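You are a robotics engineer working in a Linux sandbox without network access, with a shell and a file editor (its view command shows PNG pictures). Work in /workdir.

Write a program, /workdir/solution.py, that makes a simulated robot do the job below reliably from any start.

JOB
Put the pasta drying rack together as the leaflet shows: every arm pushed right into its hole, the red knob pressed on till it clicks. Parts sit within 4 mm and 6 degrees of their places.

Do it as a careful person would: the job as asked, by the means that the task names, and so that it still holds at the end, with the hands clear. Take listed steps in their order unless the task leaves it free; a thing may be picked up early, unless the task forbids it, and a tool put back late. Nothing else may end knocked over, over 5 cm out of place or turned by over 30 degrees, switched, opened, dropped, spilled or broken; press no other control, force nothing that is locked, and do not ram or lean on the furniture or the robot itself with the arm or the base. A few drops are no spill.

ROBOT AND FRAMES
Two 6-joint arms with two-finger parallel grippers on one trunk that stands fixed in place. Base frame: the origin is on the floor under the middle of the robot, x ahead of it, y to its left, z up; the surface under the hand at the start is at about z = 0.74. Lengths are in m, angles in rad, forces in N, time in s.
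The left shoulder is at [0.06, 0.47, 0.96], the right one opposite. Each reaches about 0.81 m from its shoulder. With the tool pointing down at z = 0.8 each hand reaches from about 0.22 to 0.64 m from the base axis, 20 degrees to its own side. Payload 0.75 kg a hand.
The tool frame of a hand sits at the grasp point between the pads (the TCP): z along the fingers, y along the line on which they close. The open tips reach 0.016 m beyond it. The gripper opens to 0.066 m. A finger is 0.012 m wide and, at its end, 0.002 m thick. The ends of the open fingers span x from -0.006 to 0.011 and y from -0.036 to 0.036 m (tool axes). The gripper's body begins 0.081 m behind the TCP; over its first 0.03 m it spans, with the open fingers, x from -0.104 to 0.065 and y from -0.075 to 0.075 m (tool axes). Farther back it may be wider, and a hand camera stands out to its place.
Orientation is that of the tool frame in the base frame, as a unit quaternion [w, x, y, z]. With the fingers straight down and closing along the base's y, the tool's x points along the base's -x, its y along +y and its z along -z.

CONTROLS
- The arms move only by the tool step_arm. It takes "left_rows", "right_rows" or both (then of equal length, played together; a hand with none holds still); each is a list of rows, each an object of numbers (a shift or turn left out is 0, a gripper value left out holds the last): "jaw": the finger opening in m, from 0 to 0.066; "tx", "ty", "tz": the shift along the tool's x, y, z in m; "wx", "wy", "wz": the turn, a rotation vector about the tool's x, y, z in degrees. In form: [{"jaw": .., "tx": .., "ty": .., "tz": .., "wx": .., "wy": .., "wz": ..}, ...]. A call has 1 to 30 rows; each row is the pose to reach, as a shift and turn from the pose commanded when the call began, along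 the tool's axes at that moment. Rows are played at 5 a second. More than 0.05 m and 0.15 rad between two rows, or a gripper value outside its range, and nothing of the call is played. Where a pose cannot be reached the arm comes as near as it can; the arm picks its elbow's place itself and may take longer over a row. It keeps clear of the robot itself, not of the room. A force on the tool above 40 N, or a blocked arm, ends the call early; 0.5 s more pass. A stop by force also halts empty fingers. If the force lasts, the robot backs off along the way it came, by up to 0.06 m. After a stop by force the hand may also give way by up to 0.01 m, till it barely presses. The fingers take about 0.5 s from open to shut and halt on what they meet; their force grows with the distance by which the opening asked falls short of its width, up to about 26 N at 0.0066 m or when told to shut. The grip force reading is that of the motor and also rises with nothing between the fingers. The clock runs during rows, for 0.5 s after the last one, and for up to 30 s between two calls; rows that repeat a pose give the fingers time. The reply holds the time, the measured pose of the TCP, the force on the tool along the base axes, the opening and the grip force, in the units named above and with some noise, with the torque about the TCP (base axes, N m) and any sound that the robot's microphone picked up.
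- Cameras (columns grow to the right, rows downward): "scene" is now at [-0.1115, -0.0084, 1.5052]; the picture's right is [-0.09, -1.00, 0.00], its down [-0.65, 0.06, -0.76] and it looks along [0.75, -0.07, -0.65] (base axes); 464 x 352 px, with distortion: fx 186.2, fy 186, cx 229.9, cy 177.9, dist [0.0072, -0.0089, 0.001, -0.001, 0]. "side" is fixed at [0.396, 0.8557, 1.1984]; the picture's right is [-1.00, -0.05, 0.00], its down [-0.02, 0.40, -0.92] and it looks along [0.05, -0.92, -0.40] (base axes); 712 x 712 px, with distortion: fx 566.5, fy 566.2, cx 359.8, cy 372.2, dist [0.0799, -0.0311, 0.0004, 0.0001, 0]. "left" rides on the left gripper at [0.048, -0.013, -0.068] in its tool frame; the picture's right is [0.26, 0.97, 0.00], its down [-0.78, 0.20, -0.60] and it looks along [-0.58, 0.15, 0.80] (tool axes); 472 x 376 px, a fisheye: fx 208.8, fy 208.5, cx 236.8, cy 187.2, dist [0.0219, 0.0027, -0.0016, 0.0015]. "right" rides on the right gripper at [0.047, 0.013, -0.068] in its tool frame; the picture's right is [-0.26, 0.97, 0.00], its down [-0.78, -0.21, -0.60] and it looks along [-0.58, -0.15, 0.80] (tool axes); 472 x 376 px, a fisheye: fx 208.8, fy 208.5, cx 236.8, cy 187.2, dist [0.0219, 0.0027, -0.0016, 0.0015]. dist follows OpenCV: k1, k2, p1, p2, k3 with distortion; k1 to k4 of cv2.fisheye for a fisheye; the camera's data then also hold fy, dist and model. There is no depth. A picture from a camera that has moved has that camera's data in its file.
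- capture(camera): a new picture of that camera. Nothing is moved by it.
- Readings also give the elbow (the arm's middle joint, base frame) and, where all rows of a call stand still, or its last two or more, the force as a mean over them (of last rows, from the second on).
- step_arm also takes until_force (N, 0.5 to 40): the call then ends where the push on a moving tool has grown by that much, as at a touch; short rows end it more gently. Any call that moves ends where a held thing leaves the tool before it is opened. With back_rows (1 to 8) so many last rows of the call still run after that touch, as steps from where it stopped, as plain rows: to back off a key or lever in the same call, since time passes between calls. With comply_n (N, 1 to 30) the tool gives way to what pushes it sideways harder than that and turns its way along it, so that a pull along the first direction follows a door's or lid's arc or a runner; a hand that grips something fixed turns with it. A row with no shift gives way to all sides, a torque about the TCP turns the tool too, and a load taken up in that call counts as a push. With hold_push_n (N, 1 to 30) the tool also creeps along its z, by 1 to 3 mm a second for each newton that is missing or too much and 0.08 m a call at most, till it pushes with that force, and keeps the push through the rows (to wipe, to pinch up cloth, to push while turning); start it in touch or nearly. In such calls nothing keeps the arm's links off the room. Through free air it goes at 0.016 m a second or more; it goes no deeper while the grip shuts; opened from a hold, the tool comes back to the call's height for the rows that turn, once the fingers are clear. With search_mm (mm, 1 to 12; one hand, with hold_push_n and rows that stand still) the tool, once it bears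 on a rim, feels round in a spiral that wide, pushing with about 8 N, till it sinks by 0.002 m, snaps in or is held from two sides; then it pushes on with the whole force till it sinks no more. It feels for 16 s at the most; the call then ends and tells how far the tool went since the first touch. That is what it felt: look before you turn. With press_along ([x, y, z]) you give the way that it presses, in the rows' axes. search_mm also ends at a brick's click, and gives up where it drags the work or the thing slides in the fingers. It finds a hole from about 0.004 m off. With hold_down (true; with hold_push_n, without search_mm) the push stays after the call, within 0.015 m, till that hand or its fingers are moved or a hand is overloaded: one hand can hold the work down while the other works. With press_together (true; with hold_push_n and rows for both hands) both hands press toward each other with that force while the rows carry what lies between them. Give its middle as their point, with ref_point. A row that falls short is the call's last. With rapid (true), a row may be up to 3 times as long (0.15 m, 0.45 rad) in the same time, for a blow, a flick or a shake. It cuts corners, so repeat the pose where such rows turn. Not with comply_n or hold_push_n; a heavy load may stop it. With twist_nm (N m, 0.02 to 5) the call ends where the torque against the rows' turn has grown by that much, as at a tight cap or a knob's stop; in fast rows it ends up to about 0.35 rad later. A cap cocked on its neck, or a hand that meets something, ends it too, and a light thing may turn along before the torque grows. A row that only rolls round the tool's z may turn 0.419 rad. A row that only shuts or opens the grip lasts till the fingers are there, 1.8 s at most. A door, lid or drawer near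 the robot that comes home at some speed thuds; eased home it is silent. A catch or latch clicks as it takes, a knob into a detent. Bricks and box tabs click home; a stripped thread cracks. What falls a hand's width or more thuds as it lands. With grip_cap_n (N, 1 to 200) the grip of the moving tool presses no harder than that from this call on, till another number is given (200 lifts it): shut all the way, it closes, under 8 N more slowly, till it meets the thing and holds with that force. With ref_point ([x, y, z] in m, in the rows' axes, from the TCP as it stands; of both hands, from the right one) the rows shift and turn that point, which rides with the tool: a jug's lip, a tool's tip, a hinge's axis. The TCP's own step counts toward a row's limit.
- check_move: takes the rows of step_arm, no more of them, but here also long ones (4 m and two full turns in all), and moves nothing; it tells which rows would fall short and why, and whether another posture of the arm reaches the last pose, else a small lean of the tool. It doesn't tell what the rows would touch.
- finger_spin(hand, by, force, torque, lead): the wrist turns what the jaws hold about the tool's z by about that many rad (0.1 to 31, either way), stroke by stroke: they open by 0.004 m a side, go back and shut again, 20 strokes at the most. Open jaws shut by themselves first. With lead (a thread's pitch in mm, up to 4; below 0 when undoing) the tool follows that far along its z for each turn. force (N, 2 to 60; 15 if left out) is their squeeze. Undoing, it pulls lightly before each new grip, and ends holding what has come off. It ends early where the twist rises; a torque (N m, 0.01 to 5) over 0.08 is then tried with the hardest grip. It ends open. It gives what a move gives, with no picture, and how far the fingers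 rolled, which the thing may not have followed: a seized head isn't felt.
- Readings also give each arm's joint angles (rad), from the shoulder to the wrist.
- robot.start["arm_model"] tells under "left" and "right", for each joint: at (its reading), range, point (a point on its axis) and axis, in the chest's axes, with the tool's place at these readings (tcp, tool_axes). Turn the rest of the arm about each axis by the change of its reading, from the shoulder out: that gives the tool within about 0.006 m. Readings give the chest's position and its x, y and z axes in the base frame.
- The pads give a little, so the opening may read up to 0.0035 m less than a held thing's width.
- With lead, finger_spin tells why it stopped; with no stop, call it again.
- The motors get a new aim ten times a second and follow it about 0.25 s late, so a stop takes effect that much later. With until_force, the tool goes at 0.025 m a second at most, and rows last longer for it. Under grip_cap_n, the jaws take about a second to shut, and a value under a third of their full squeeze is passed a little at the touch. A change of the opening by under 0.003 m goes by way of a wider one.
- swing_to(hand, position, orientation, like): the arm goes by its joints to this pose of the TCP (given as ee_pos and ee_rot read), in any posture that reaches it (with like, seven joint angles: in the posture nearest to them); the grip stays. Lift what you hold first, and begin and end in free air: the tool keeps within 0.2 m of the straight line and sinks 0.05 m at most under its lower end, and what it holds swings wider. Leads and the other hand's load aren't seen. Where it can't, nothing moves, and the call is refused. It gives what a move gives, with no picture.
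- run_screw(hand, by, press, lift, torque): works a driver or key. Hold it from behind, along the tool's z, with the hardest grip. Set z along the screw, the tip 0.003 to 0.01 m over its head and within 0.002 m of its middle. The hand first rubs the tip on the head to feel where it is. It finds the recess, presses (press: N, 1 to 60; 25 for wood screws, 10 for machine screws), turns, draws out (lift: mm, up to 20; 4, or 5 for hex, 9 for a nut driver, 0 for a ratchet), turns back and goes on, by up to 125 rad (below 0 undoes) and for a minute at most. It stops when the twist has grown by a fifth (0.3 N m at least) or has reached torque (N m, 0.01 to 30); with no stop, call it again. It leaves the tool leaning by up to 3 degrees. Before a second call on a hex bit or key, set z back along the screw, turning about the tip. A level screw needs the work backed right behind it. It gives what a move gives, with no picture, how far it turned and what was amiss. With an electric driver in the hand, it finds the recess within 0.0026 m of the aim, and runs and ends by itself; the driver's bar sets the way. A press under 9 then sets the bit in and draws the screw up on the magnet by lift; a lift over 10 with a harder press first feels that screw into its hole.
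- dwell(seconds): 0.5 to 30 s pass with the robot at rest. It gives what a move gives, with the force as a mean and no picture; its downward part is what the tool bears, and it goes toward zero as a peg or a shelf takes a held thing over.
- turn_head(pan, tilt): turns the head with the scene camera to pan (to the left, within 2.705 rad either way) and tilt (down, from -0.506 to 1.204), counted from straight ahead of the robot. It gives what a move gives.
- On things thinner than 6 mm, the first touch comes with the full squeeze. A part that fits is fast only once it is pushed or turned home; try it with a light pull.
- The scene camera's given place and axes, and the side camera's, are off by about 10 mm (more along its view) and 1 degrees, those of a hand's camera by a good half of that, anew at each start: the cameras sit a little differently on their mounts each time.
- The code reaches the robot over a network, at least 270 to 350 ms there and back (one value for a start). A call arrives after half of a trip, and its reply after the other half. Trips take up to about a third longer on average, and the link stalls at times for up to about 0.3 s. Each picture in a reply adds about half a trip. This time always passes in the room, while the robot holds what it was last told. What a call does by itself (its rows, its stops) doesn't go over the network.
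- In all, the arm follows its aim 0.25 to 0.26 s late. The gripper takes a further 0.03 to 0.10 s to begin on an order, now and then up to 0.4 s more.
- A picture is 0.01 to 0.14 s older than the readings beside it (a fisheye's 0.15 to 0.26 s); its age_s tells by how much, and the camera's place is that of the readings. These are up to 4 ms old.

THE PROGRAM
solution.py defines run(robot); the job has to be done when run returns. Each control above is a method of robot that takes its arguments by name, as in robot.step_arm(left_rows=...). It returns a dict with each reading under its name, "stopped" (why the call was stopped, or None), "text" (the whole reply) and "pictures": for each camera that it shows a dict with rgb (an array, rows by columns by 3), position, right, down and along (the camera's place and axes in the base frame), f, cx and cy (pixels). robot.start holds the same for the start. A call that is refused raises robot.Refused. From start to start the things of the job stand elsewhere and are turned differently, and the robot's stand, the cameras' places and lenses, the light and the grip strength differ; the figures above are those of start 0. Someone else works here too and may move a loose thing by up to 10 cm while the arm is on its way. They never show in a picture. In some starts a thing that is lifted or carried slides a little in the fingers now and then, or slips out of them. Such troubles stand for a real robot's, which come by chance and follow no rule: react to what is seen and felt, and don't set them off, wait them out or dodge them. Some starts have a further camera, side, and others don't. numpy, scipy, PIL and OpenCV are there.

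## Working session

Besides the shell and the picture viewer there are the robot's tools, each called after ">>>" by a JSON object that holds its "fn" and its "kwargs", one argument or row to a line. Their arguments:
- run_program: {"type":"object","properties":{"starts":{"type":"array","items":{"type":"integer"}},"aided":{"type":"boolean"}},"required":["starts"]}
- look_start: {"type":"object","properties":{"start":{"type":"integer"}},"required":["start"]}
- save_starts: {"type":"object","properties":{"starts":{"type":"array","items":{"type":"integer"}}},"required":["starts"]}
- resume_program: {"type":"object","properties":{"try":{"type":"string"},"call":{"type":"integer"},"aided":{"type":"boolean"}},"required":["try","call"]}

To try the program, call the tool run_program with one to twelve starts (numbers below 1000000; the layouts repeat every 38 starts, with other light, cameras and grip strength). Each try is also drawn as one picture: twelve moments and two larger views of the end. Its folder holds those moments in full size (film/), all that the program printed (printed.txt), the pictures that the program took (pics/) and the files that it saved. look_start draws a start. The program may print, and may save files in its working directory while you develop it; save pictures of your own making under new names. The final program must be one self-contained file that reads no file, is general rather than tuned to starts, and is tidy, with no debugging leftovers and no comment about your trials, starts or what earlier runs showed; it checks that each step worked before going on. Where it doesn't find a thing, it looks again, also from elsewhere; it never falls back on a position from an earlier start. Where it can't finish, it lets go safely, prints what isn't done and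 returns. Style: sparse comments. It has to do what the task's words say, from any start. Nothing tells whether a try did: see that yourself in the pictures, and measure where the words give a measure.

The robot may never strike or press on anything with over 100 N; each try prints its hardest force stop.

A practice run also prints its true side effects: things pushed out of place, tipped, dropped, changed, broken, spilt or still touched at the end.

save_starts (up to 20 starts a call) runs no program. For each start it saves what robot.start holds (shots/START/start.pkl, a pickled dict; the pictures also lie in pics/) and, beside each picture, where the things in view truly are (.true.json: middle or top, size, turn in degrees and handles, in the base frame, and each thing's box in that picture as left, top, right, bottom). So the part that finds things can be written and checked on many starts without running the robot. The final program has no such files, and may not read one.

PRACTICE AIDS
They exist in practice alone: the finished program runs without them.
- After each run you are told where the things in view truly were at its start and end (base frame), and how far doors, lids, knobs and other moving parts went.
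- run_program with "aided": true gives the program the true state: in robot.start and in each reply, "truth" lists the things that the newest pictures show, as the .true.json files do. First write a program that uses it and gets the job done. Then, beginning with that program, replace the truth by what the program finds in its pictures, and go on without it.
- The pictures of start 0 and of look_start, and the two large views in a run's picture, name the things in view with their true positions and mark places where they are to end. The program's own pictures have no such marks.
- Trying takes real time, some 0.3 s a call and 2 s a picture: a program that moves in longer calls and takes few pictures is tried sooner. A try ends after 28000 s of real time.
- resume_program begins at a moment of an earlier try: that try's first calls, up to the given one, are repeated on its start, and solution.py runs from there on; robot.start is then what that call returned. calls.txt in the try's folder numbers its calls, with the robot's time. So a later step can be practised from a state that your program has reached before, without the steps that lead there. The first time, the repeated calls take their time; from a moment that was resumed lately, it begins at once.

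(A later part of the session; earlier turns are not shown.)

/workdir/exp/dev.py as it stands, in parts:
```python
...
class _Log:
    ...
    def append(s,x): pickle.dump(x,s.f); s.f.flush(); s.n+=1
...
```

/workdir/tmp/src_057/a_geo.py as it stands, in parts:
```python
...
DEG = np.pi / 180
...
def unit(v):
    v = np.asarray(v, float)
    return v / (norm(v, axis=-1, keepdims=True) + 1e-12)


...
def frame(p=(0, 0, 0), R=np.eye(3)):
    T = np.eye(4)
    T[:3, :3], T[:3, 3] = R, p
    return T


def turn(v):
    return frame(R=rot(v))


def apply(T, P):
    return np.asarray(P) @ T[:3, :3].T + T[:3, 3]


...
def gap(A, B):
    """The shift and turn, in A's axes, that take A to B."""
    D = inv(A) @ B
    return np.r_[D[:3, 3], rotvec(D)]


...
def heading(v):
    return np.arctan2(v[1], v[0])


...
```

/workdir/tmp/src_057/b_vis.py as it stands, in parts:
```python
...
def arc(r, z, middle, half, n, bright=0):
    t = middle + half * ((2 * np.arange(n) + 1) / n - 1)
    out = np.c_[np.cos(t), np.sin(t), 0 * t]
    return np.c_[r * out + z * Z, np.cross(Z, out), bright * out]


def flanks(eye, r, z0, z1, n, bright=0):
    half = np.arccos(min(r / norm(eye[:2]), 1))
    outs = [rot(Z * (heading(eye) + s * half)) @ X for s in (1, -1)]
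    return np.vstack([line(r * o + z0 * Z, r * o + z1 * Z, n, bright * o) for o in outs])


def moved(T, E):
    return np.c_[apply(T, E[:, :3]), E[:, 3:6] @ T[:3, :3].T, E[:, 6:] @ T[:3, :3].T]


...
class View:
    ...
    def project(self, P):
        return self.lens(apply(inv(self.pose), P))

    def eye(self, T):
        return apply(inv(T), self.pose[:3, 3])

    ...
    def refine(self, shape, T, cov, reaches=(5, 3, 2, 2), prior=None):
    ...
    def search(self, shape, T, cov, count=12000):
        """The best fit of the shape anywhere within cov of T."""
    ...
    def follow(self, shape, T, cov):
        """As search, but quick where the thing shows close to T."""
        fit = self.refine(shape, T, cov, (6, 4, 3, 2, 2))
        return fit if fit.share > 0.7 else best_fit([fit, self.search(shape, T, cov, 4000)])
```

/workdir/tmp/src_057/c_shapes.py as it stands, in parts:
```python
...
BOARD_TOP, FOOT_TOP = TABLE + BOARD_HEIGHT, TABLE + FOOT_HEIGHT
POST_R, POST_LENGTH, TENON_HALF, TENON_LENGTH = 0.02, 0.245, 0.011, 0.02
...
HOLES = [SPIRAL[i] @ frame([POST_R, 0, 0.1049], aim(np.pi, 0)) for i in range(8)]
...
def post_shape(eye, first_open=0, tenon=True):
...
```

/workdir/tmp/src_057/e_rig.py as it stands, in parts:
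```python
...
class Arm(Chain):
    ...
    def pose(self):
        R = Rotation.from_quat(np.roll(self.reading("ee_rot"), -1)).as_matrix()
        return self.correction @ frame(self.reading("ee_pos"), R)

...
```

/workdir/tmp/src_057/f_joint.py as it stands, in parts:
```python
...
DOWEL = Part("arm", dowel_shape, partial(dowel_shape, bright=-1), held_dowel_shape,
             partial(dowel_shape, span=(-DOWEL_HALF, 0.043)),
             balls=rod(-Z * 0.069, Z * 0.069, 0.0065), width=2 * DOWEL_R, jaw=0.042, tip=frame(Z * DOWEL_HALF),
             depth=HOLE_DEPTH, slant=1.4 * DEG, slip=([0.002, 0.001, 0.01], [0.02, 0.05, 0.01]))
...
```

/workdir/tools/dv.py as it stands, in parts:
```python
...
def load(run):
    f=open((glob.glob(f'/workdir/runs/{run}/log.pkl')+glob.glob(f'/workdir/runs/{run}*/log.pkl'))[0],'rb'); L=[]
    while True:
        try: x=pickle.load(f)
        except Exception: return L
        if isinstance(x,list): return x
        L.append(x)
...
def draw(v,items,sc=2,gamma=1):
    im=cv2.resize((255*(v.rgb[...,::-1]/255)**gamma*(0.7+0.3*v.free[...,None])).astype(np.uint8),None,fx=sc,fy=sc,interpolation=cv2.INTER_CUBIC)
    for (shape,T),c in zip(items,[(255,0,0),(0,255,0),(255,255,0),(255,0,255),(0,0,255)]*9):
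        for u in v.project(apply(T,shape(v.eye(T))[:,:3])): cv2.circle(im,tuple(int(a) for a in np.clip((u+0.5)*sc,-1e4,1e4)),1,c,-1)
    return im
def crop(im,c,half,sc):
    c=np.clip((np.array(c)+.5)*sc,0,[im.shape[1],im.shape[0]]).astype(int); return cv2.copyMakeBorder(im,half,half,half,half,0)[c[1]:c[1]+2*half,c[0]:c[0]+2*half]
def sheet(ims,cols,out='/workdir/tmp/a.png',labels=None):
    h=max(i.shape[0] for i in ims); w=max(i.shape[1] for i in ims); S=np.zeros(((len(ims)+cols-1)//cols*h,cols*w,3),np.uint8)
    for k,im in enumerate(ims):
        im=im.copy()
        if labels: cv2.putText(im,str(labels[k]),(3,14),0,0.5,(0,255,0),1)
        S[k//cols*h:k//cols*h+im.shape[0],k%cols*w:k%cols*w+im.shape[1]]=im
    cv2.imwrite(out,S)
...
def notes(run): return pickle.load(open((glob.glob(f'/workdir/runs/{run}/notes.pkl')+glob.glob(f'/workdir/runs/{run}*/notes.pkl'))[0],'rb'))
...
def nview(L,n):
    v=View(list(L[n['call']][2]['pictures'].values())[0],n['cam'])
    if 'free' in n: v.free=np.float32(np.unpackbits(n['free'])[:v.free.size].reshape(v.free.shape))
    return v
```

View /workdir/tmp/a.png

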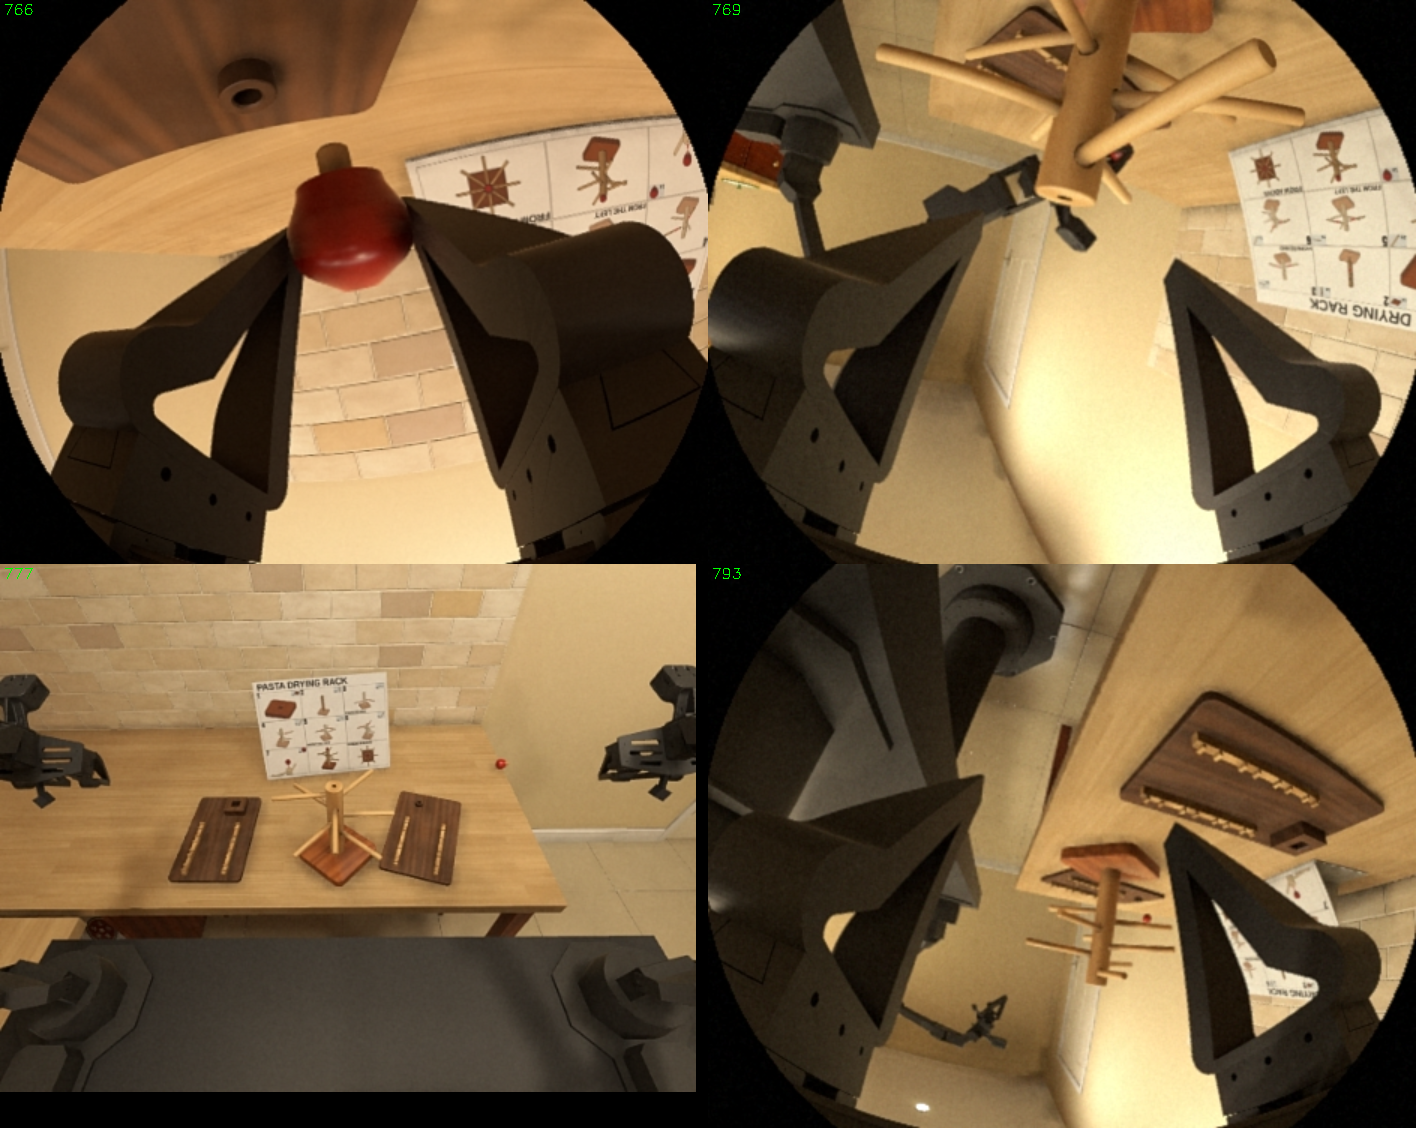

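```bash
cd /workdir && for r in 274 275; do awk '$1>=640 && $1<=760' runs/057_start$r/dev.txt | grep -E 'STEP|cmp|progress|TROUBLE' | sed 's/{0:.*, \([0-9]: [-0-9.]*\)}/\1/' | cut -c1-150 | head -42; echo; done
cat > tmp/t38.py <<'E'
import glob,re,sys,collections
tot=collections.defaultdict(list)
for pre in sys.argv[1:]:
  for d in sorted(glob.glob(f'/workdir/runs/{pre}*')):
    i=None;m=collections.Counter()
    for l in open(d+'/dev.txt'):
        if ' STEP ' in l: i=l.split()[2][4:]+l.split()[3]; m[i]+=0
        g=re.search(r'progress \[\s*([-0-9.]+)',l)
        if g and float(g.group(1))<2.5: m[i]+=1
    for k,v in m.items(): tot[k].append(v)
for k,v in tot.items():
    if sum(v): print(k,len(v),'missed',sum(x>0 for x in v),sorted([x for x in v if x],reverse=True))
E
python3 tmp/t38.py 046 049 055 057
```

```text
 654      cmp 0.63 0.83 [ -5.8  -2.8 -30.5  -0.9  -2.8   0. ] sd [2.5 9.6 0.8 1.7 0.5] read [ -2.8   0.2 -33.5   0.1  -2.1]
 654      cmp 0.70 0.95 [ -2.5  -2.1 -29.6  -0.2  -2.7   0. ] sd [3.4 0.7 3.6 0.6 2. ] read [ -2.8   0.2 -33.5   0.1  -2.1]
 657      cmp 0.62 0.93 [ -0.4   0.1 -12.9  -0.7   0.3   0. ] sd [2.7 9.2 0.6 1.2 0.5] read [  0.7  -0.1 -14.    0.1   0. ]
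 657      cmp 0.68 0.96 [  3.2   0.  -11.4  -0.2   1.4   0. ] sd [3.1 0.6 3.2 0.5 1.6] read [  0.7  -0.1 -14.    0.1   0. ]
 664    progress [-1.3  8.5] [ 2.8 -1.1] 29N 7: -0.4 [2]
 668      cmp 0.67 0.93 [  0.   -0.4 -14.3  -0.9  -0.4   0. ] sd [2.7 9.1 0.6 1.2 0.5] read [ -0.1  -0.4 -14.   -0.1   0.1]
 668      cmp 0.68 0.96 [  3.   -0.8 -12.9  -0.1   0.7   0. ] sd [3.1 0.6 3.1 0.5 1.6] read [ -0.1  -0.4 -14.   -0.1   0.1]
 675    progress [2.2 7. ] [-0.7  1.2] 29N 7: 2.6 [2]
 679      cmp 0.62 0.95 [ -1.1  -1.3 -11.8  -0.8   0.5   0. ] sd [2.6 9.1 0.7 1.2 0.5] read [ -0.6  -0.6 -12.4   0.2  -0.1]
 679      cmp 0.66 0.95 [  2.5  -0.9 -10.7   0.4   1.4   0. ] sd [3.1 0.6 3.1 0.5 1.6] read [ -0.6  -0.6 -12.4   0.2  -0.1]
 688    progress [-0.3  8.6] [ 1.8 -0.7] 29N 7: 0.6 [2]
 692      cmp 0.64 0.94 [ -2.    0.2 -14.9  -0.5  -1.7   0. ] sd [2.5 9.2 0.6 1.2 0.5] read [ -0.4  -0.4 -14.1  -0.   -0.1]
 692      cmp 0.67 0.95 [  2.3  -0.7 -12.4   0.4   0.5   0. ] sd [3.1 0.6 3.1 0.5 1.6] read [ -0.4  -0.4 -14.1  -0.   -0.1]
 695      cmp 0.65 0.90 [ -1.   -0.2 -12.5  -0.6   0.3   0. ] sd [2.6 9.2 0.7 1.2 0.5] read [  0.4   0.  -13.2  -0.1   0.3]
 695      cmp 0.67 0.96 [  3.2  -0.1 -11.3   0.1   1.6   0. ] sd [3.1 0.6 3.  0.5 1.5] read [  0.4   0.  -13.2  -0.1   0.3]
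 702    progress [1.9 7.1] [-0.9  0.8] 29N 7: 1.0 [2]
 706      cmp 0.64 0.94 [  0.    1.1 -12.9  -1.2   0.5   0. ] sd [2.6 9.3 0.7 1.2 0.5] read [ -0.8   0.9 -12.8  -0.1  -0.1]
 706      cmp 0.68 0.97 [  3.3   0.6 -11.7  -0.2   1.6   0. ] sd [3.1 0.6 3.  0.5 1.6] read [ -0.8   0.9 -12.8  -0.1  -0.1]
 714    progress [3.8 4.9] [0.8 1.8] 29N 7: 3.5 [1]
 716    progress [3.8 9.3] [1.  1.8] 29N 7: 3.7 [3]
 720      cmp 0.62 0.95 [ -1.2  -1.6 -13.6  -1.1  -1.7   0. ] sd [2.5 9.  0.6 1.2 0.5] read [  1.3  -1.4 -13.8   0.1   0.2]
 720      cmp 0.66 0.94 [  3.3  -1.8 -11.4  -0.4   0.4   0. ] sd [3.2 0.6 3.1 0.5 1.6] read [  1.3  -1.4 -13.8   0.1   0.2]
 723      cmp 0.64 0.89 [ -0.9   2.7 -13.6   0.1  -0.2   0. ] sd [2.6 9.4 0.6 1.2 0.5] read [ -0.9   1.5 -13.2   0.1   0.1]
 723      cmp 0.65 0.95 [  2.5   1.3 -11.9   0.5   1.2   0. ] sd [3.1 0.6 3.  0.5 1.5] read [ -0.9   1.5 -13.2   0.1   0.1]
 730    progress [0.4 7.7] [1.5 0.2] 29N 7: 1.1 [2]
 732 TROUBLE Trouble("the arm wouldn't go in") [('set_dowel', 1884), ('insert_dowel', 1837), ('enter', 1229)]
 746      cmp 0.64 0.88 [ -7.6   2.4 -29.   -1.3  -2.5   0. ] sd [ 2.1 10.5  1.3  1.7  0.5] read [ -8.9   5.1 -33.5  -0.3  -2.3]
 746      cmp 0.71 0.96 [ -8.3   2.1 -28.3   0.1  -1.7   0. ] sd [3.4 0.7 3.1 0.5 1.8] read [ -8.9   5.1 -33.5  -0.3  -2.3]
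 749      cmp 0.66 0.89 [  2.7  -1.  -14.3  -0.6   0.3   0. ] sd [2.3 9.6 0.6 1.2 0.4] read [  3.7  -1.  -14.7  -0.1   0.2]
 749      cmp 0.68 0.85 [  3.2  -1.1 -14.2   0.7   1.2   0. ] sd [3.1 0.6 2.9 0.5 1.5] read [  3.7  -1.  -14.7  -0.1   0.2]
 758    progress [8.6 0.1] [0.  0.1] 29N 7: 8.7 [0]

 661      cmp 0.64 0.78 [ -3.6  -0.2 -29.7   1.2  -0.7   0. ] sd [ 2.3 11.5  0.9  2.   0.5] read [  1.1  -2.4 -36.1   0.2  -0.4]
 661      cmp 0.65 0.95 [ -0.1   3.1 -30.2   0.8  -2.    0. ] sd [3.6 0.9 3.7 0.7 2.2] read [  1.1  -2.4 -36.1   0.2  -0.4]
 664      cmp 0.63 0.94 [  0.6  -0.7 -11.2  -1.8   0.5   0. ] sd [ 2.3 10.7  1.   1.3  0.4] read [  0.9  -0.1 -11.7  -0.2   0. ]
 664      cmp 0.69 0.91 [  2.4  -0.7 -12.2  -0.9  -1.1   0. ] sd [3.1 0.8 3.2 0.6 1.6] read [  0.9  -0.1 -11.7  -0.2   0. ]
 671    progress [0.7 6.7] [0.5 1.9] 32N 7: -0.2 [2]
 675      cmp 0.64 0.90 [ -0.2  -0.5 -14.2  -1.1   0.5   0. ] sd [ 2.3 10.7  0.8  1.3  0.4] read [  0.4  -0.6 -14.3   0.1   0.2]
 675      cmp 0.66 0.92 [  1.9  -0.5 -14.6  -0.5  -0.7   0. ] sd [3.1 0.8 3.3 0.6 1.6] read [  0.4  -0.6 -14.3   0.1   0.2]
 683    progress [0.6 7.5] [0.2 1.1] 32N 7: 0.8 [2]
 687      cmp 0.64 0.90 [  0.6  -1.  -13.1  -0.9   0.4   0. ] sd [ 2.4 10.6  0.8  1.3  0.4] read [  0.5  -0.9 -13.3   0.1  -0.1]
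 687      cmp 0.70 0.91 [  2.6  -0.7 -13.6  -0.   -0.8   0. ] sd [3.1 0.8 3.3 0.6 1.6] read [  0.5  -0.9 -13.3   0.1  -0.1]
 694    progress [-0.1  7.6] [3.3 1.7] 32N 7: 0.5 [2]
 698      cmp 0.64 0.91 [ -0.3  -1.3 -14.3  -0.9   0.2   0. ] sd [ 2.2 10.6  0.8  1.3  0.4] read [  0.2  -0.6 -14.2   0.1   0. ]
 698      cmp 0.71 0.90 [  2.   -0.7 -14.7  -0.4  -0.8   0. ] sd [3.1 0.8 3.3 0.6 1.6] read [  0.2  -0.6 -14.2   0.1   0. ]
 705    progress [1.8 6.5] [-0.7  1.6] 32N 7: 1.4 [2]
 709      cmp 0.65 0.92 [ -0.   -0.4 -11.6  -1.    0.3   0. ] sd [ 2.2 10.7  0.9  1.3  0.4] read [  0.3   0.9 -12.4   0.   -0.2]
 709      cmp 0.68 0.90 [  2.4   0.3 -12.   -0.7  -1.1   0. ] sd [3.1 0.8 3.2 0.6 1.6] read [  0.3   0.9 -12.4   0.   -0.2]
 720    progress [4.1 5.3] [-0.8  3. ] 32N 7: 3.5 [2]
 722    progress [3.7 9.4] [0.1 3.8] 32N 7: 3.7 [3]
 726      cmp 0.65 0.88 [ -2.5  -0.6 -12.   -0.6  -0.7   0. ] sd [ 2.1 10.6  0.8  1.3  0.4] read [ -0.9  -0.2 -11.9  -0.1   0.2]
 726      cmp 0.66 0.91 [ -0.3  -0.1 -12.1   0.5  -1.5   0. ] sd [3.2 0.8 3.2 0.6 1.6] read [ -0.9  -0.2 -11.9  -0.1   0.2]
 733    progress [1.4 6.6] [0.3 0.9] 32N 7: 0.8 [2]
 735 TROUBLE Trouble("the arm wouldn't go in") [('set_dowel', 1884), ('insert_dowel', 1837), ('enter', 1229)]
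 748      cmp 0.58 0.80 [ -4.    6.1 -26.5  -0.6  -0.9   0. ] sd [ 2.7 11.6  1.1  2.   0.6] read [ -1.7   3.8 -32.1  -0.1  -0.6]
 748      cmp 0.65 0.96 [ -2.4   6.1 -26.4  -0.1  -1.5   0. ] sd [3.6 0.9 3.6 0.7 2.1] read [ -1.7   3.8 -32.1  -0.1  -0.6]
 751      cmp 0.58 0.88 [ -1.2  -1.3 -14.8  -0.7   0.4   0. ] sd [ 2.5 10.1  0.6  1.3  0.5] read [  0.9  -1.9 -16.   -0.1  -0.2]
 751      cmp 0.64 0.95 [  1.3  -1.8 -15.4  -0.2  -0.8   0. ] sd [3.2 0.8 3.2 0.6 1.6] read [  0.9  -1.9 -16.   -0.1  -0.2]

post() 48 missed 6 [2, 1, 1, 1, 1, 1]
dowel(1,) 48 missed 1 [1]
dowel(2,) 48 missed 2 [1, 1]
dowel(3,) 48 missed 1 [1]
dowel(4,) 48 missed 2 [2, 1]
dowel(5,) 48 missed 5 [1, 1, 1, 1, 1]
dowel(6,) 48 missed 1 [3]
dowel(7,) 47 missed 18 [8, 6, 5, 5, 5, 3, 3, 3, 3, 3, 2, 2, 2, 1, 1, 1, 1, 1]
knob() 47 missed 4 [1, 1, 1, 1]
```

```bash
cd /workdir && cat > tmp/t39.py <<'E'
exec(open('/workdir/tools/dv.py').read())
ims=[];lab=[]
for arg in sys.argv[1:]:
    run,c,i=arg.split(':'); c=int(c); L=load(run); N=notes(run)
    for c in (c,c-1):
        pic=list(L[c][2]['pictures'].values())[0]; sc=4
        im=cv2.resize(pic['rgb'][...,::-1].copy(),None,fx=sc,fy=sc,interpolation=cv2.INTER_CUBIC)
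        for n,col in zip([n for n in N if n['call']==c],[(255,0,0),(0,160,0)]):
            for u in n['uv']: cv2.circle(im,tuple(int(a) for a in np.clip((u+0.5)*sc,-1e4,1e4)),2,col,-1)
            if n['tag']=='hole': cen=nview(L,n).project(apply(n['T']@HOLES[int(i)],[0,0,0.02]))
        ims.append(crop(im,cen,330,sc)); lab.append(f'{run} {c}')
sheet(ims,2,labels=lab)
E
python3 tmp/t39.py 057_start274:657:7 057_start275:664:7
```

```text
(no output)
```

View /workdir/tmp/a.png

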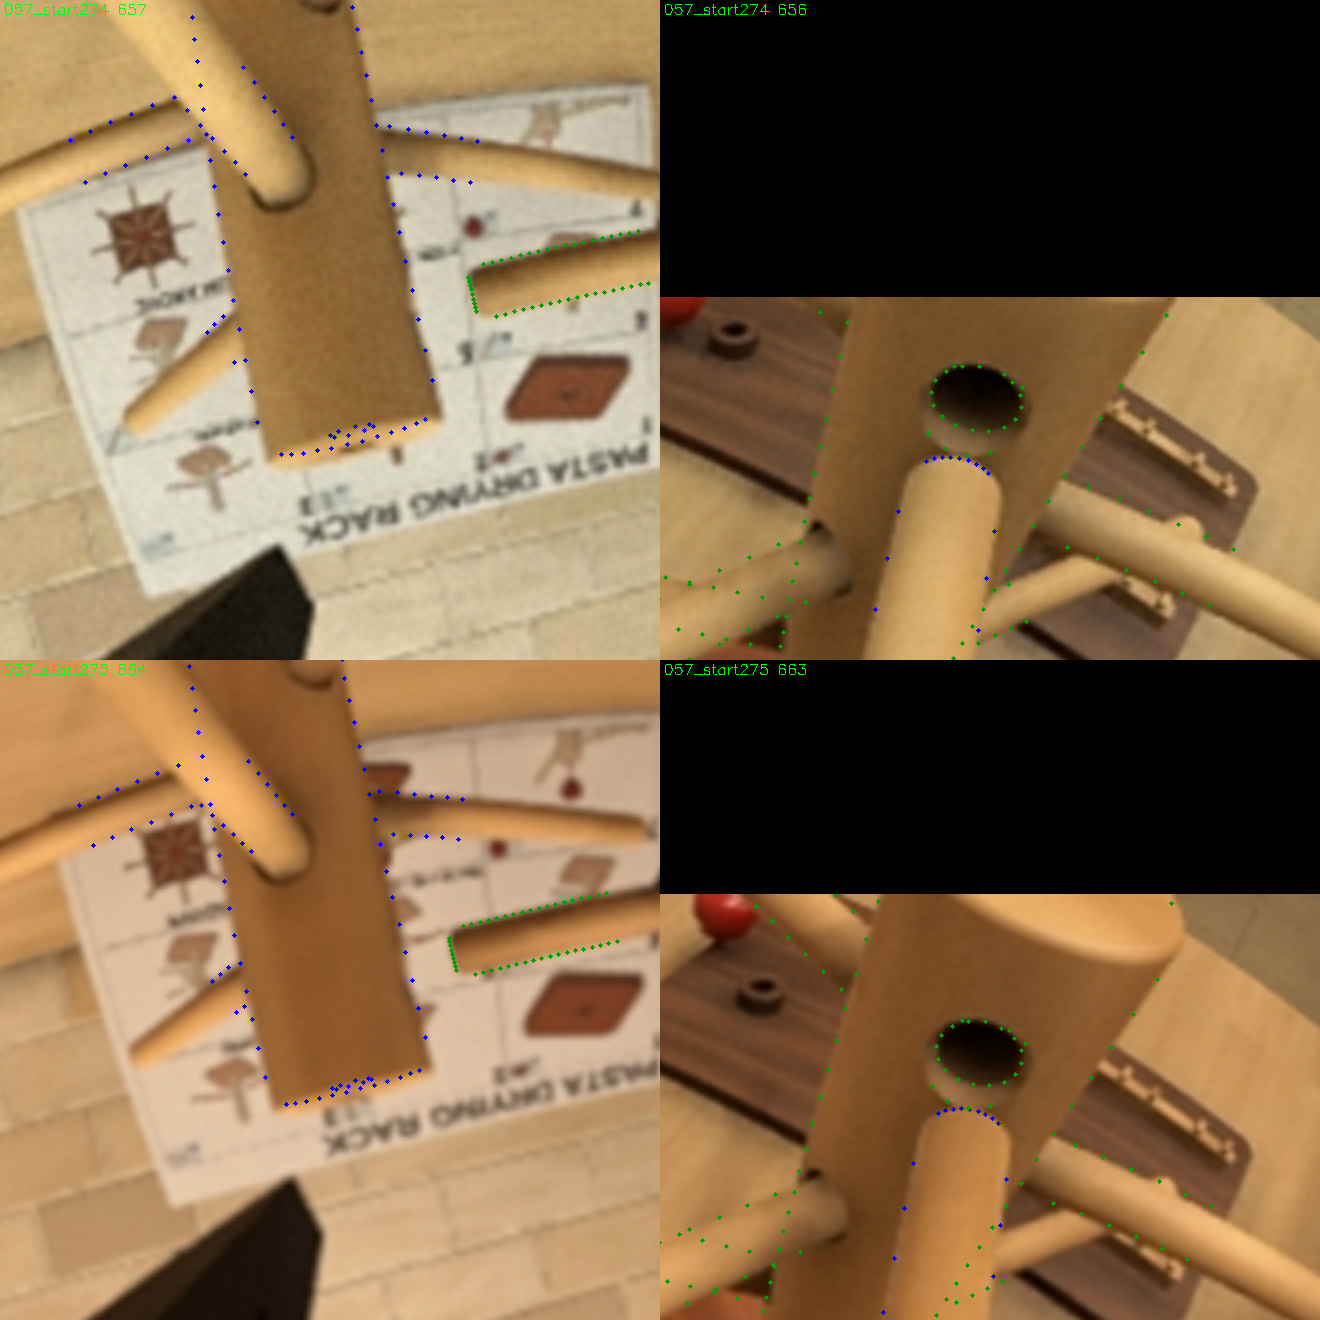

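```bash
cd /workdir && cat > tmp/t40.py <<'E'
exec(open('/workdir/tools/dv.py').read())
import os,collections
old=plain_post_shape
def mk(nearmax,holemin,pol):
  def f(eye):
    near, above = heading(eye), (eye[2]-POST_LENGTH)/norm(eye[:2])
    E = [flanks(eye, POST_R, TENON_LENGTH + 0.004, POST_LENGTH - 0.003, 30), arc(POST_R, TENON_LENGTH, near, 1.2, 12)]
    if above<nearmax:
        E.append(arc(POST_R, POST_LENGTH - 0.0005, near, 1.2, 12))
        if above>0.06: E[-1][:,8]=pol
    if above>0.06: E.append(arc(POST_R - 0.0005, POST_LENGTH, near + np.pi, 1.2, 12))
    if above>holemin: E.append(arc(0.005, POST_LENGTH, 0, np.pi, 8, 1))
    return np.vstack(E)
  return f
V={'old':old,'a':mk(0.6,0.3,0),'b':mk(0.6,0.3,1),'c':mk(9,0.3,0)}
res=collections.defaultdict(list)
for pre in sys.argv[1:]:
  for d in sorted(glob.glob(f'/workdir/runs/{pre}*')):
    run=os.path.basename(d); L=load(run); N=notes(run)
    steps=[(int(l.split()[0]),int(l.split()[3][1]) if 'dowel' in l else -1) for l in open(d+'/dev.txt') if ' STEP ' in l]
    cnt=collections.Counter()
    for a,b in zip(N,N[1:]):
        if not(a['tag']=='hole' and b['tag']=='arm' and a['call']==b['call']): continue
        i=[s for c,s in steps if c<=a['call']][-1]
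        if i<3: continue
        off=inv(a['T']@HOLES[i])@b['T']@DOWEL.tip
        if not -0.018<off[2,3]<-0.008: continue
        cnt[i]+=1
        if cnt[i]>1: continue
        tr=L[a['call']][2]['truth']; post=[t for t in tr if t['name']=='rack post']
        if not post: continue
        ds=[np.array(t['centre']) for t in tr if t['name']=='drying arm']; c=min(ds,key=lambda c:norm(c-b['T'][:3,3]))
        v=nview(L,a); row=[]
        for k,f in V.items():
            plain_post_shape=f
            fit=v.follow(partial(rack_shape,count=i),a['prior'],a['cov']) if k=='old' else v.search(partial(rack_shape,count=i),a['prior'],a['cov'],4000)
            row.append(((inv(fit.pose)@b['T'])[2,3]+FOOT_TOP-TENON_LENGTH-c[2],fit.share))
        res[i].append(np.r_[np.array(row).T.ravel(),(v.eye(a['T'])[2]-POST_LENGTH)/norm(v.eye(a['T'])[:2])])
for i in sorted(res):
    r=np.array(res[i]); n=len(V); print(i,len(r),'mean',(r[:,:n].mean(0)*1000).round(1),'sd',(r[:,:n].std(0)*1000).round(1),'share',r[:,n:-1].mean(0).round(2),'above',r[:,-1].mean().round(2))
print((np.array(res[7])[:,[0,1,2,3,-1]]*[1000,1000,1000,1000,1]).round(2))
E
python3 tmp/t40.py 057 055
```

```text
3 24 mean [1.5 1.5 1.5 1.5] sd [0.6 0.6 0.6 0.6] share [0.74 0.74 0.74 0.74] above -0.22
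4 24 mean [1.7 1.6 1.6 1.6] sd [0.4 0.4 0.4 0.4] share [0.75 0.76 0.76 0.76] above -0.14
5 24 mean [1.5 1.5 1.5 1.5] sd [0.5 0.5 0.5 0.5] share [0.71 0.71 0.71 0.71] above -0.05
6 24 mean [1.7 1.6 1.6 1.6] sd [0.5 0.4 0.4 0.4] share [0.71 0.71 0.71 0.71] above 0.03
7 24 mean [2.4 2.  1.9 2. ] sd [1.7 1.4 1.3 1.4] share [0.66 0.66 0.66 0.66] above 0.13
[[ 0.43  1.01  1.01  1.01  0.09]
 [ 1.68  1.51  1.51  1.51  0.11]
 [ 2.53  2.61  2.18  2.61  0.14]
 [ 4.45  1.45  1.47  1.45  0.1 ]
 [ 1.25  1.25  1.28  1.25  0.16]
 [ 4.85  1.43  1.36  1.43  0.16]
 [ 1.31  1.36  1.4   1.36  0.13]
 [ 1.89  2.1   2.1   2.1   0.14]
 [ 4.06  0.87  0.87  0.87  0.16]
 [ 4.36  4.25  1.69  4.25  0.1 ]
 [ 2.98  0.82  0.82  0.82  0.11]
 [-0.3   0.55  0.57  0.55  0.14]
 [ 0.87  0.94  1.02  0.94  0.12]
 [ 1.93  1.97  1.99  1.97  0.13]
 [ 0.92  1.49  1.49  1.49  0.12]
 [ 1.3   2.13  2.15  2.13  0.11]
 [ 1.22  0.96  1.58  0.96  0.13]
 [ 0.44  0.29  0.14  0.29  0.15]
 [ 3.55  3.41  3.39  3.41  0.11]
 [ 5.03  4.91  4.87  4.91  0.13]
 [ 4.53  4.39  4.41  4.39  0.2 ]
 [ 1.11  1.81  1.71  1.81  0.09]
 [ 1.44  1.84  1.81  1.84  0.11]
 [ 5.53  5.45  5.34  5.45  0.2 ]]
```

```bash
cd /workdir && cat > tmp/t41.py <<'E'
exec(open('/workdir/tmp/t40.py').read().split('res=collections')[0])
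ims=[];lab=[]
for run in sys.argv[1:]:
    d='/workdir/runs/'+run; L=load(run); N=notes(run)
    k=[int(l.split()[0]) for l in open(d+'/dev.txt') if ' STEP set_dowel (7' in l][0]
    for a,b in zip(N,N[1:]):
        if a['tag']=='hole' and b['tag']=='arm' and a['call']==b['call'] and a['call']>k and -0.018<(inv(a['T']@HOLES[7])@b['T']@DOWEL.tip)[2,3]<-0.008: break
    plain_post_shape=V['b']; v=nview(L,a); sh=partial(rack_shape,count=7)
    fit=v.search(sh,a['prior'],a['cov'],4000)
    ims.append(crop(draw(v,[(sh,fit.pose)],4),v.project(apply(fit.pose,Z*0.21)),300,4)); lab.append(run+' %.2f'%fit.share)
sheet(ims,2,labels=lab)
E
python3 tmp/t41.py 055_start260 055_start261 055_start262 055_start265
```

```text
(no output)
```

View /workdir/tmp/a.png

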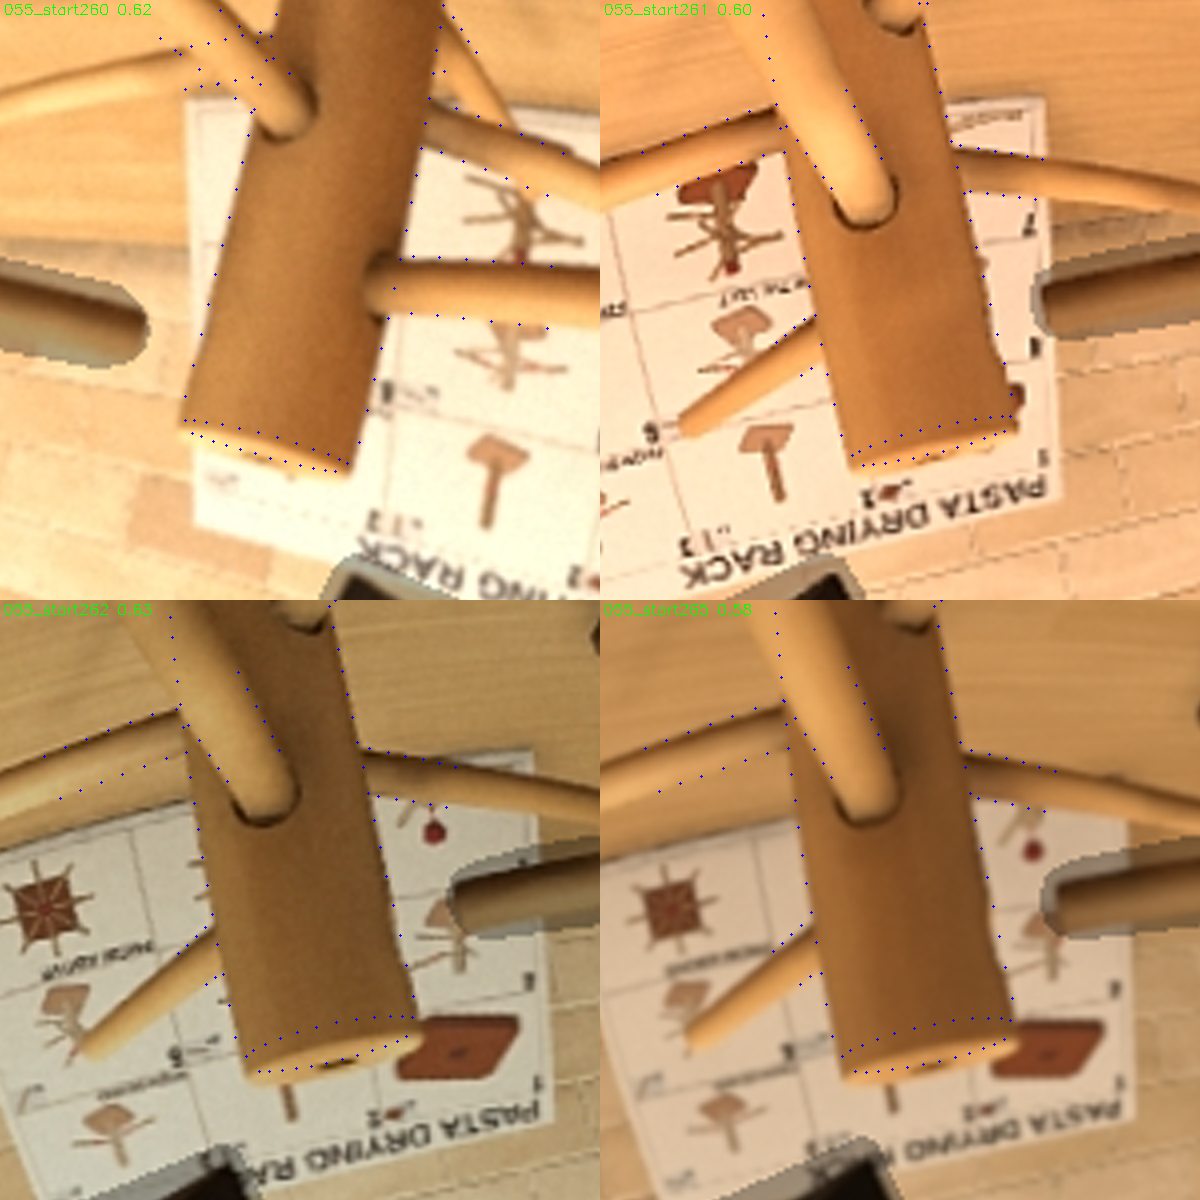

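```bash
cd /workdir && cat > tmp/t41.py <<'E'
exec(open('/workdir/tmp/t40.py').read().split('res=collections')[0])
ims=[];lab=[]
for run in sys.argv[1:]:
    d='/workdir/runs/'+run; L=load(run); N=notes(run)
    k=[int(l.split()[0]) for l in open(d+'/dev.txt') if ' STEP set_dowel (7' in l][0]
    for a,b in zip(N,N[1:]):
        if a['tag']=='hole' and b['tag']=='arm' and a['call']==b['call'] and a['call']>k and -0.018<(inv(a['T']@HOLES[7])@b['T']@DOWEL.tip)[2,3]<-0.008: break
    plain_post_shape=V['b']; v=nview(L,a); sh=partial(rack_shape,count=7)
    fit=v.search(sh,a['prior'],a['cov'],4000)
    print(run,'%.1f'%fit.score,'tilt',(fit.pose[:2,2]/DEG).round(1))
    fs=[v.refine(sh,fit.pose@frame(Z*dz),a['cov'],(2,2,2)) for dz in (0.001,0.002,0.003,0.004)]
    print([('%.1f'%f.score,(gap(fit.pose@HOLES[7],f.pose@HOLES[7])*np.repeat([1000,57.3],3)).round(1).tolist()) for f in fs])
    T=fit.pose@frame(Z*0.003)
    im=draw(v,[(sh,T)],6); ims.append(crop(im,v.project(apply(fit.pose,Z*0.215)),350,6)); lab.append(run+' %.2f'%fit.share)
sheet(ims,2,labels=lab)
E
python3 tmp/t41.py 055_start260 055_start261 055_start262 055_start265
```

```text
055_start260 41.8 tilt [ 0.4 -0.6]
[('39.9', [-2.2, 3.2, -0.6, -0.1, -0.1, -0.6]), ('41.2', [-2.2, 1.4, -0.4, -0.7, -0.2, -0.8]), ('41.6', [-2.2, 1.2, -0.4, -0.6, -0.2, -0.7]), ('37.6', [-2.4, -0.5, -0.0, -0.6, -0.0, 0.0])]
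055_start261 41.0 tilt [-0.9 -1.2]
[('39.7', [-0.1, -0.1, -0.0, 0.0, -0.0, -0.1]), ('33.5', [-3.0, -1.0, 0.0, 1.4, 0.2, -1.3]), ('32.2', [-3.3, -1.3, -0.2, 0.7, -0.1, -0.2]), ('31.6', [-3.4, -1.6, -0.3, 0.7, -0.1, -0.1])]
055_start262 39.3 tilt [-1.6 -0.9]
[('39.5', [-0.2, -0.0, -0.0, 0.0, -0.0, -0.2]), ('36.9', [-1.9, -1.5, -0.3, 0.7, -0.1, -0.4]), ('37.4', [-3.9, -0.6, -0.3, 1.1, -0.2, -0.4]), ('38.0', [-3.9, 0.2, -0.1, 1.2, -0.0, -0.4])]
055_start265 35.4 tilt [-2.4 -1.9]
[('35.0', [-0.0, 0.0, -0.0, -0.0, -0.0, -0.0]), ('28.2', [-2.7, -0.9, 0.0, 1.0, 0.1, -0.3]), ('36.3', [-3.6, 1.0, 0.2, 1.7, 0.3, -2.0]), ('26.0', [-4.0, 1.4, 0.2, 1.3, 0.1, -1.0])]
```

View /workdir/tmp/a.png

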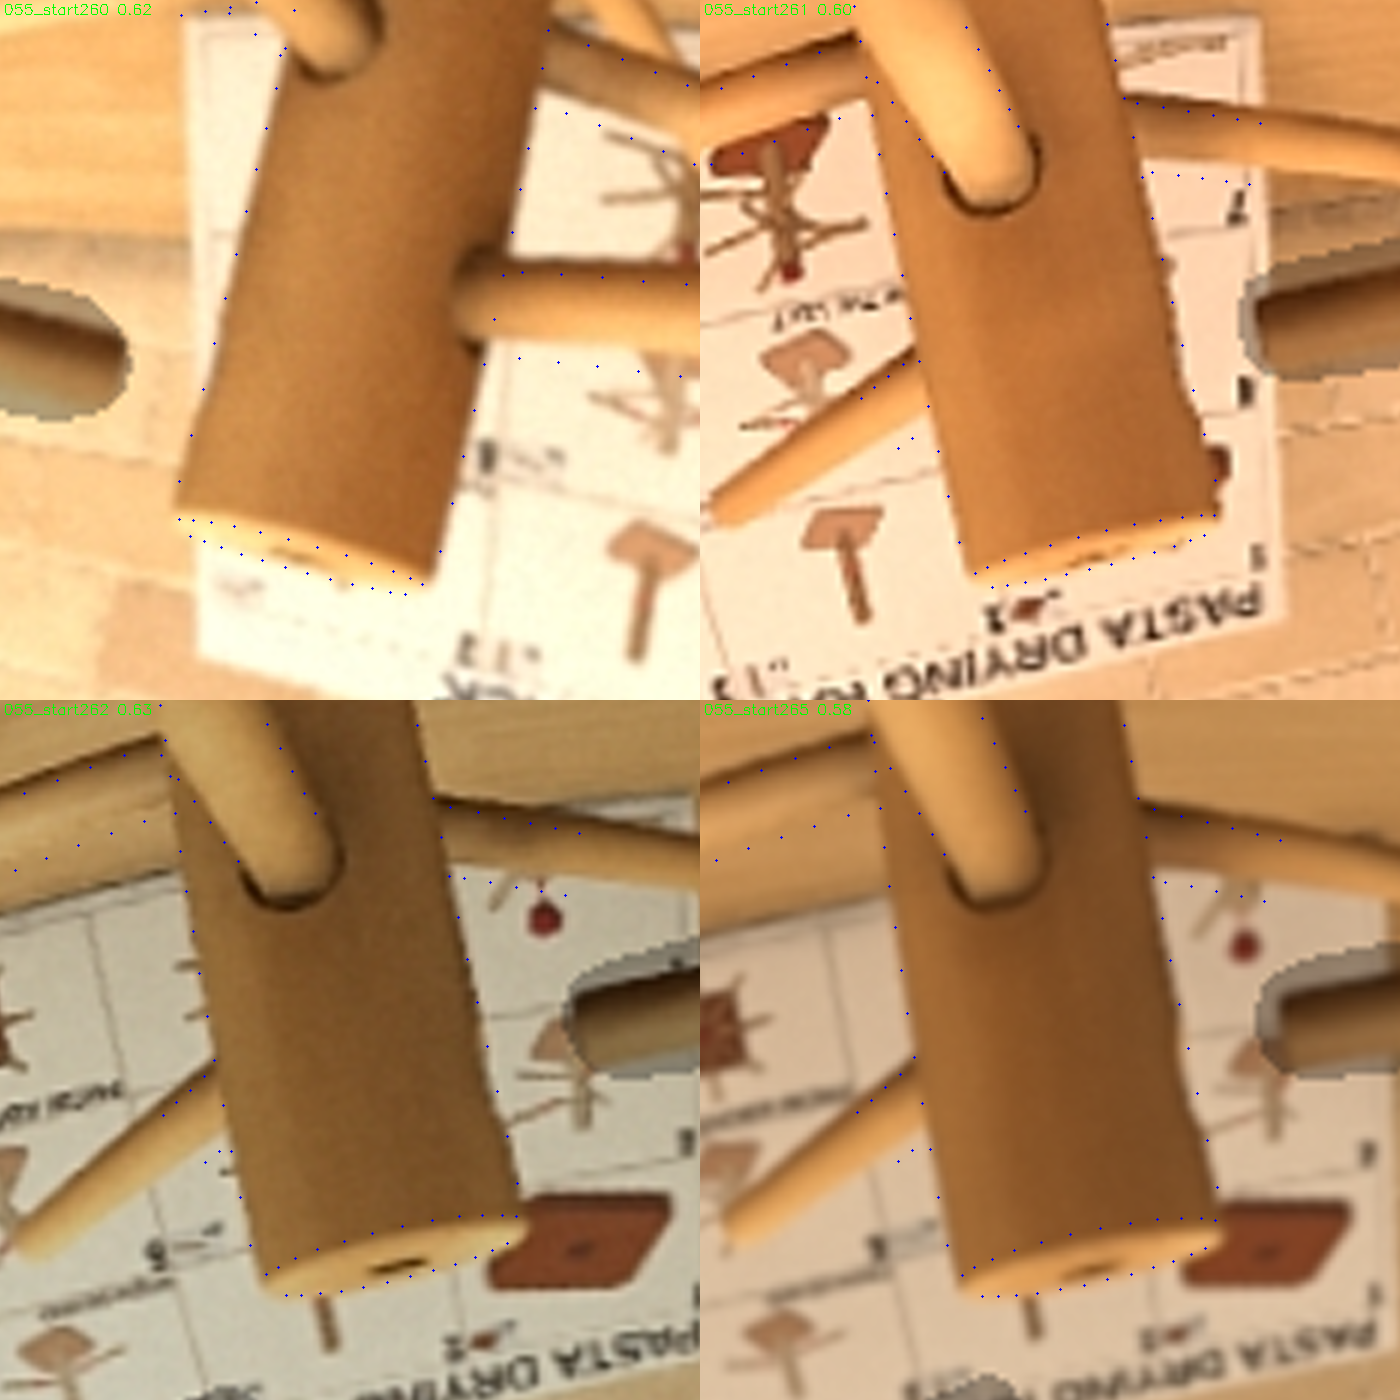

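```bash
cd /workdir && cat > tmp/t42.py <<'E'
exec(open('/workdir/tmp/t40.py').read().split('res=collections')[0])
plain_post_shape=V['b']
def rk(eye,count,drop,slope,r):
    E = [post_shape(eye, count, False)]
    for H in HOLES[:count]:
        H=H@frame(X*drop)@turn(-Y*slope)
        root = moved(H, flanks(apply(inv(H), eye), r, -0.04, -0.004, 6))
        ray = unit(eye[:2] - root[:, :2])
        ahead = -(root[:, :2] * ray).sum(1)
        E.append(root[(ahead < 0) | (norm(root[:, :2] + ray * ahead[:, None], axis=1) > POST_R + 0.001)])
    return np.vstack(E)
P=[(d,s,0.006) for d in (0,0.0004,0.0008,0.0012) for s in (0,0.015,0.03,0.045)]
S=[]
for d in sorted(glob.glob('/workdir/runs/057*')):
    run=os.path.basename(d); L=load(run); N=notes(run)
    steps=[(int(l.split()[0]),int(l.split()[3][1]) if 'dowel' in l else -1) for l in open(d+'/dev.txt') if ' STEP ' in l]
    cnt=collections.Counter()
    for a in N:
        if a['tag']!='hole': continue
        i=[s for c,s in steps if c<=a['call']][-1]
        if i<3: continue
        cnt[i]+=1
        if cnt[i] not in(3,4): continue
        v=nview(L,a)
        S.append([max(v.refine(partial(rk,count=i,drop=p[0],slope=p[1],r=p[2]),a['T']@frame(Z*dz),a['cov'],(3,2,2)).score for dz in (0,0.002)) for p in P])
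print(len(S)); print(np.mean(S,0).reshape(4,4).round(1))
E
python3 tmp/t42.py
```

```text
120
[[46.8 48.3 49.1 49.2]
 [47.9 49.  49.5 49.3]
 [48.3 49.2 49.4 48.8]
 [48.3 48.8 48.7 47.8]]
```

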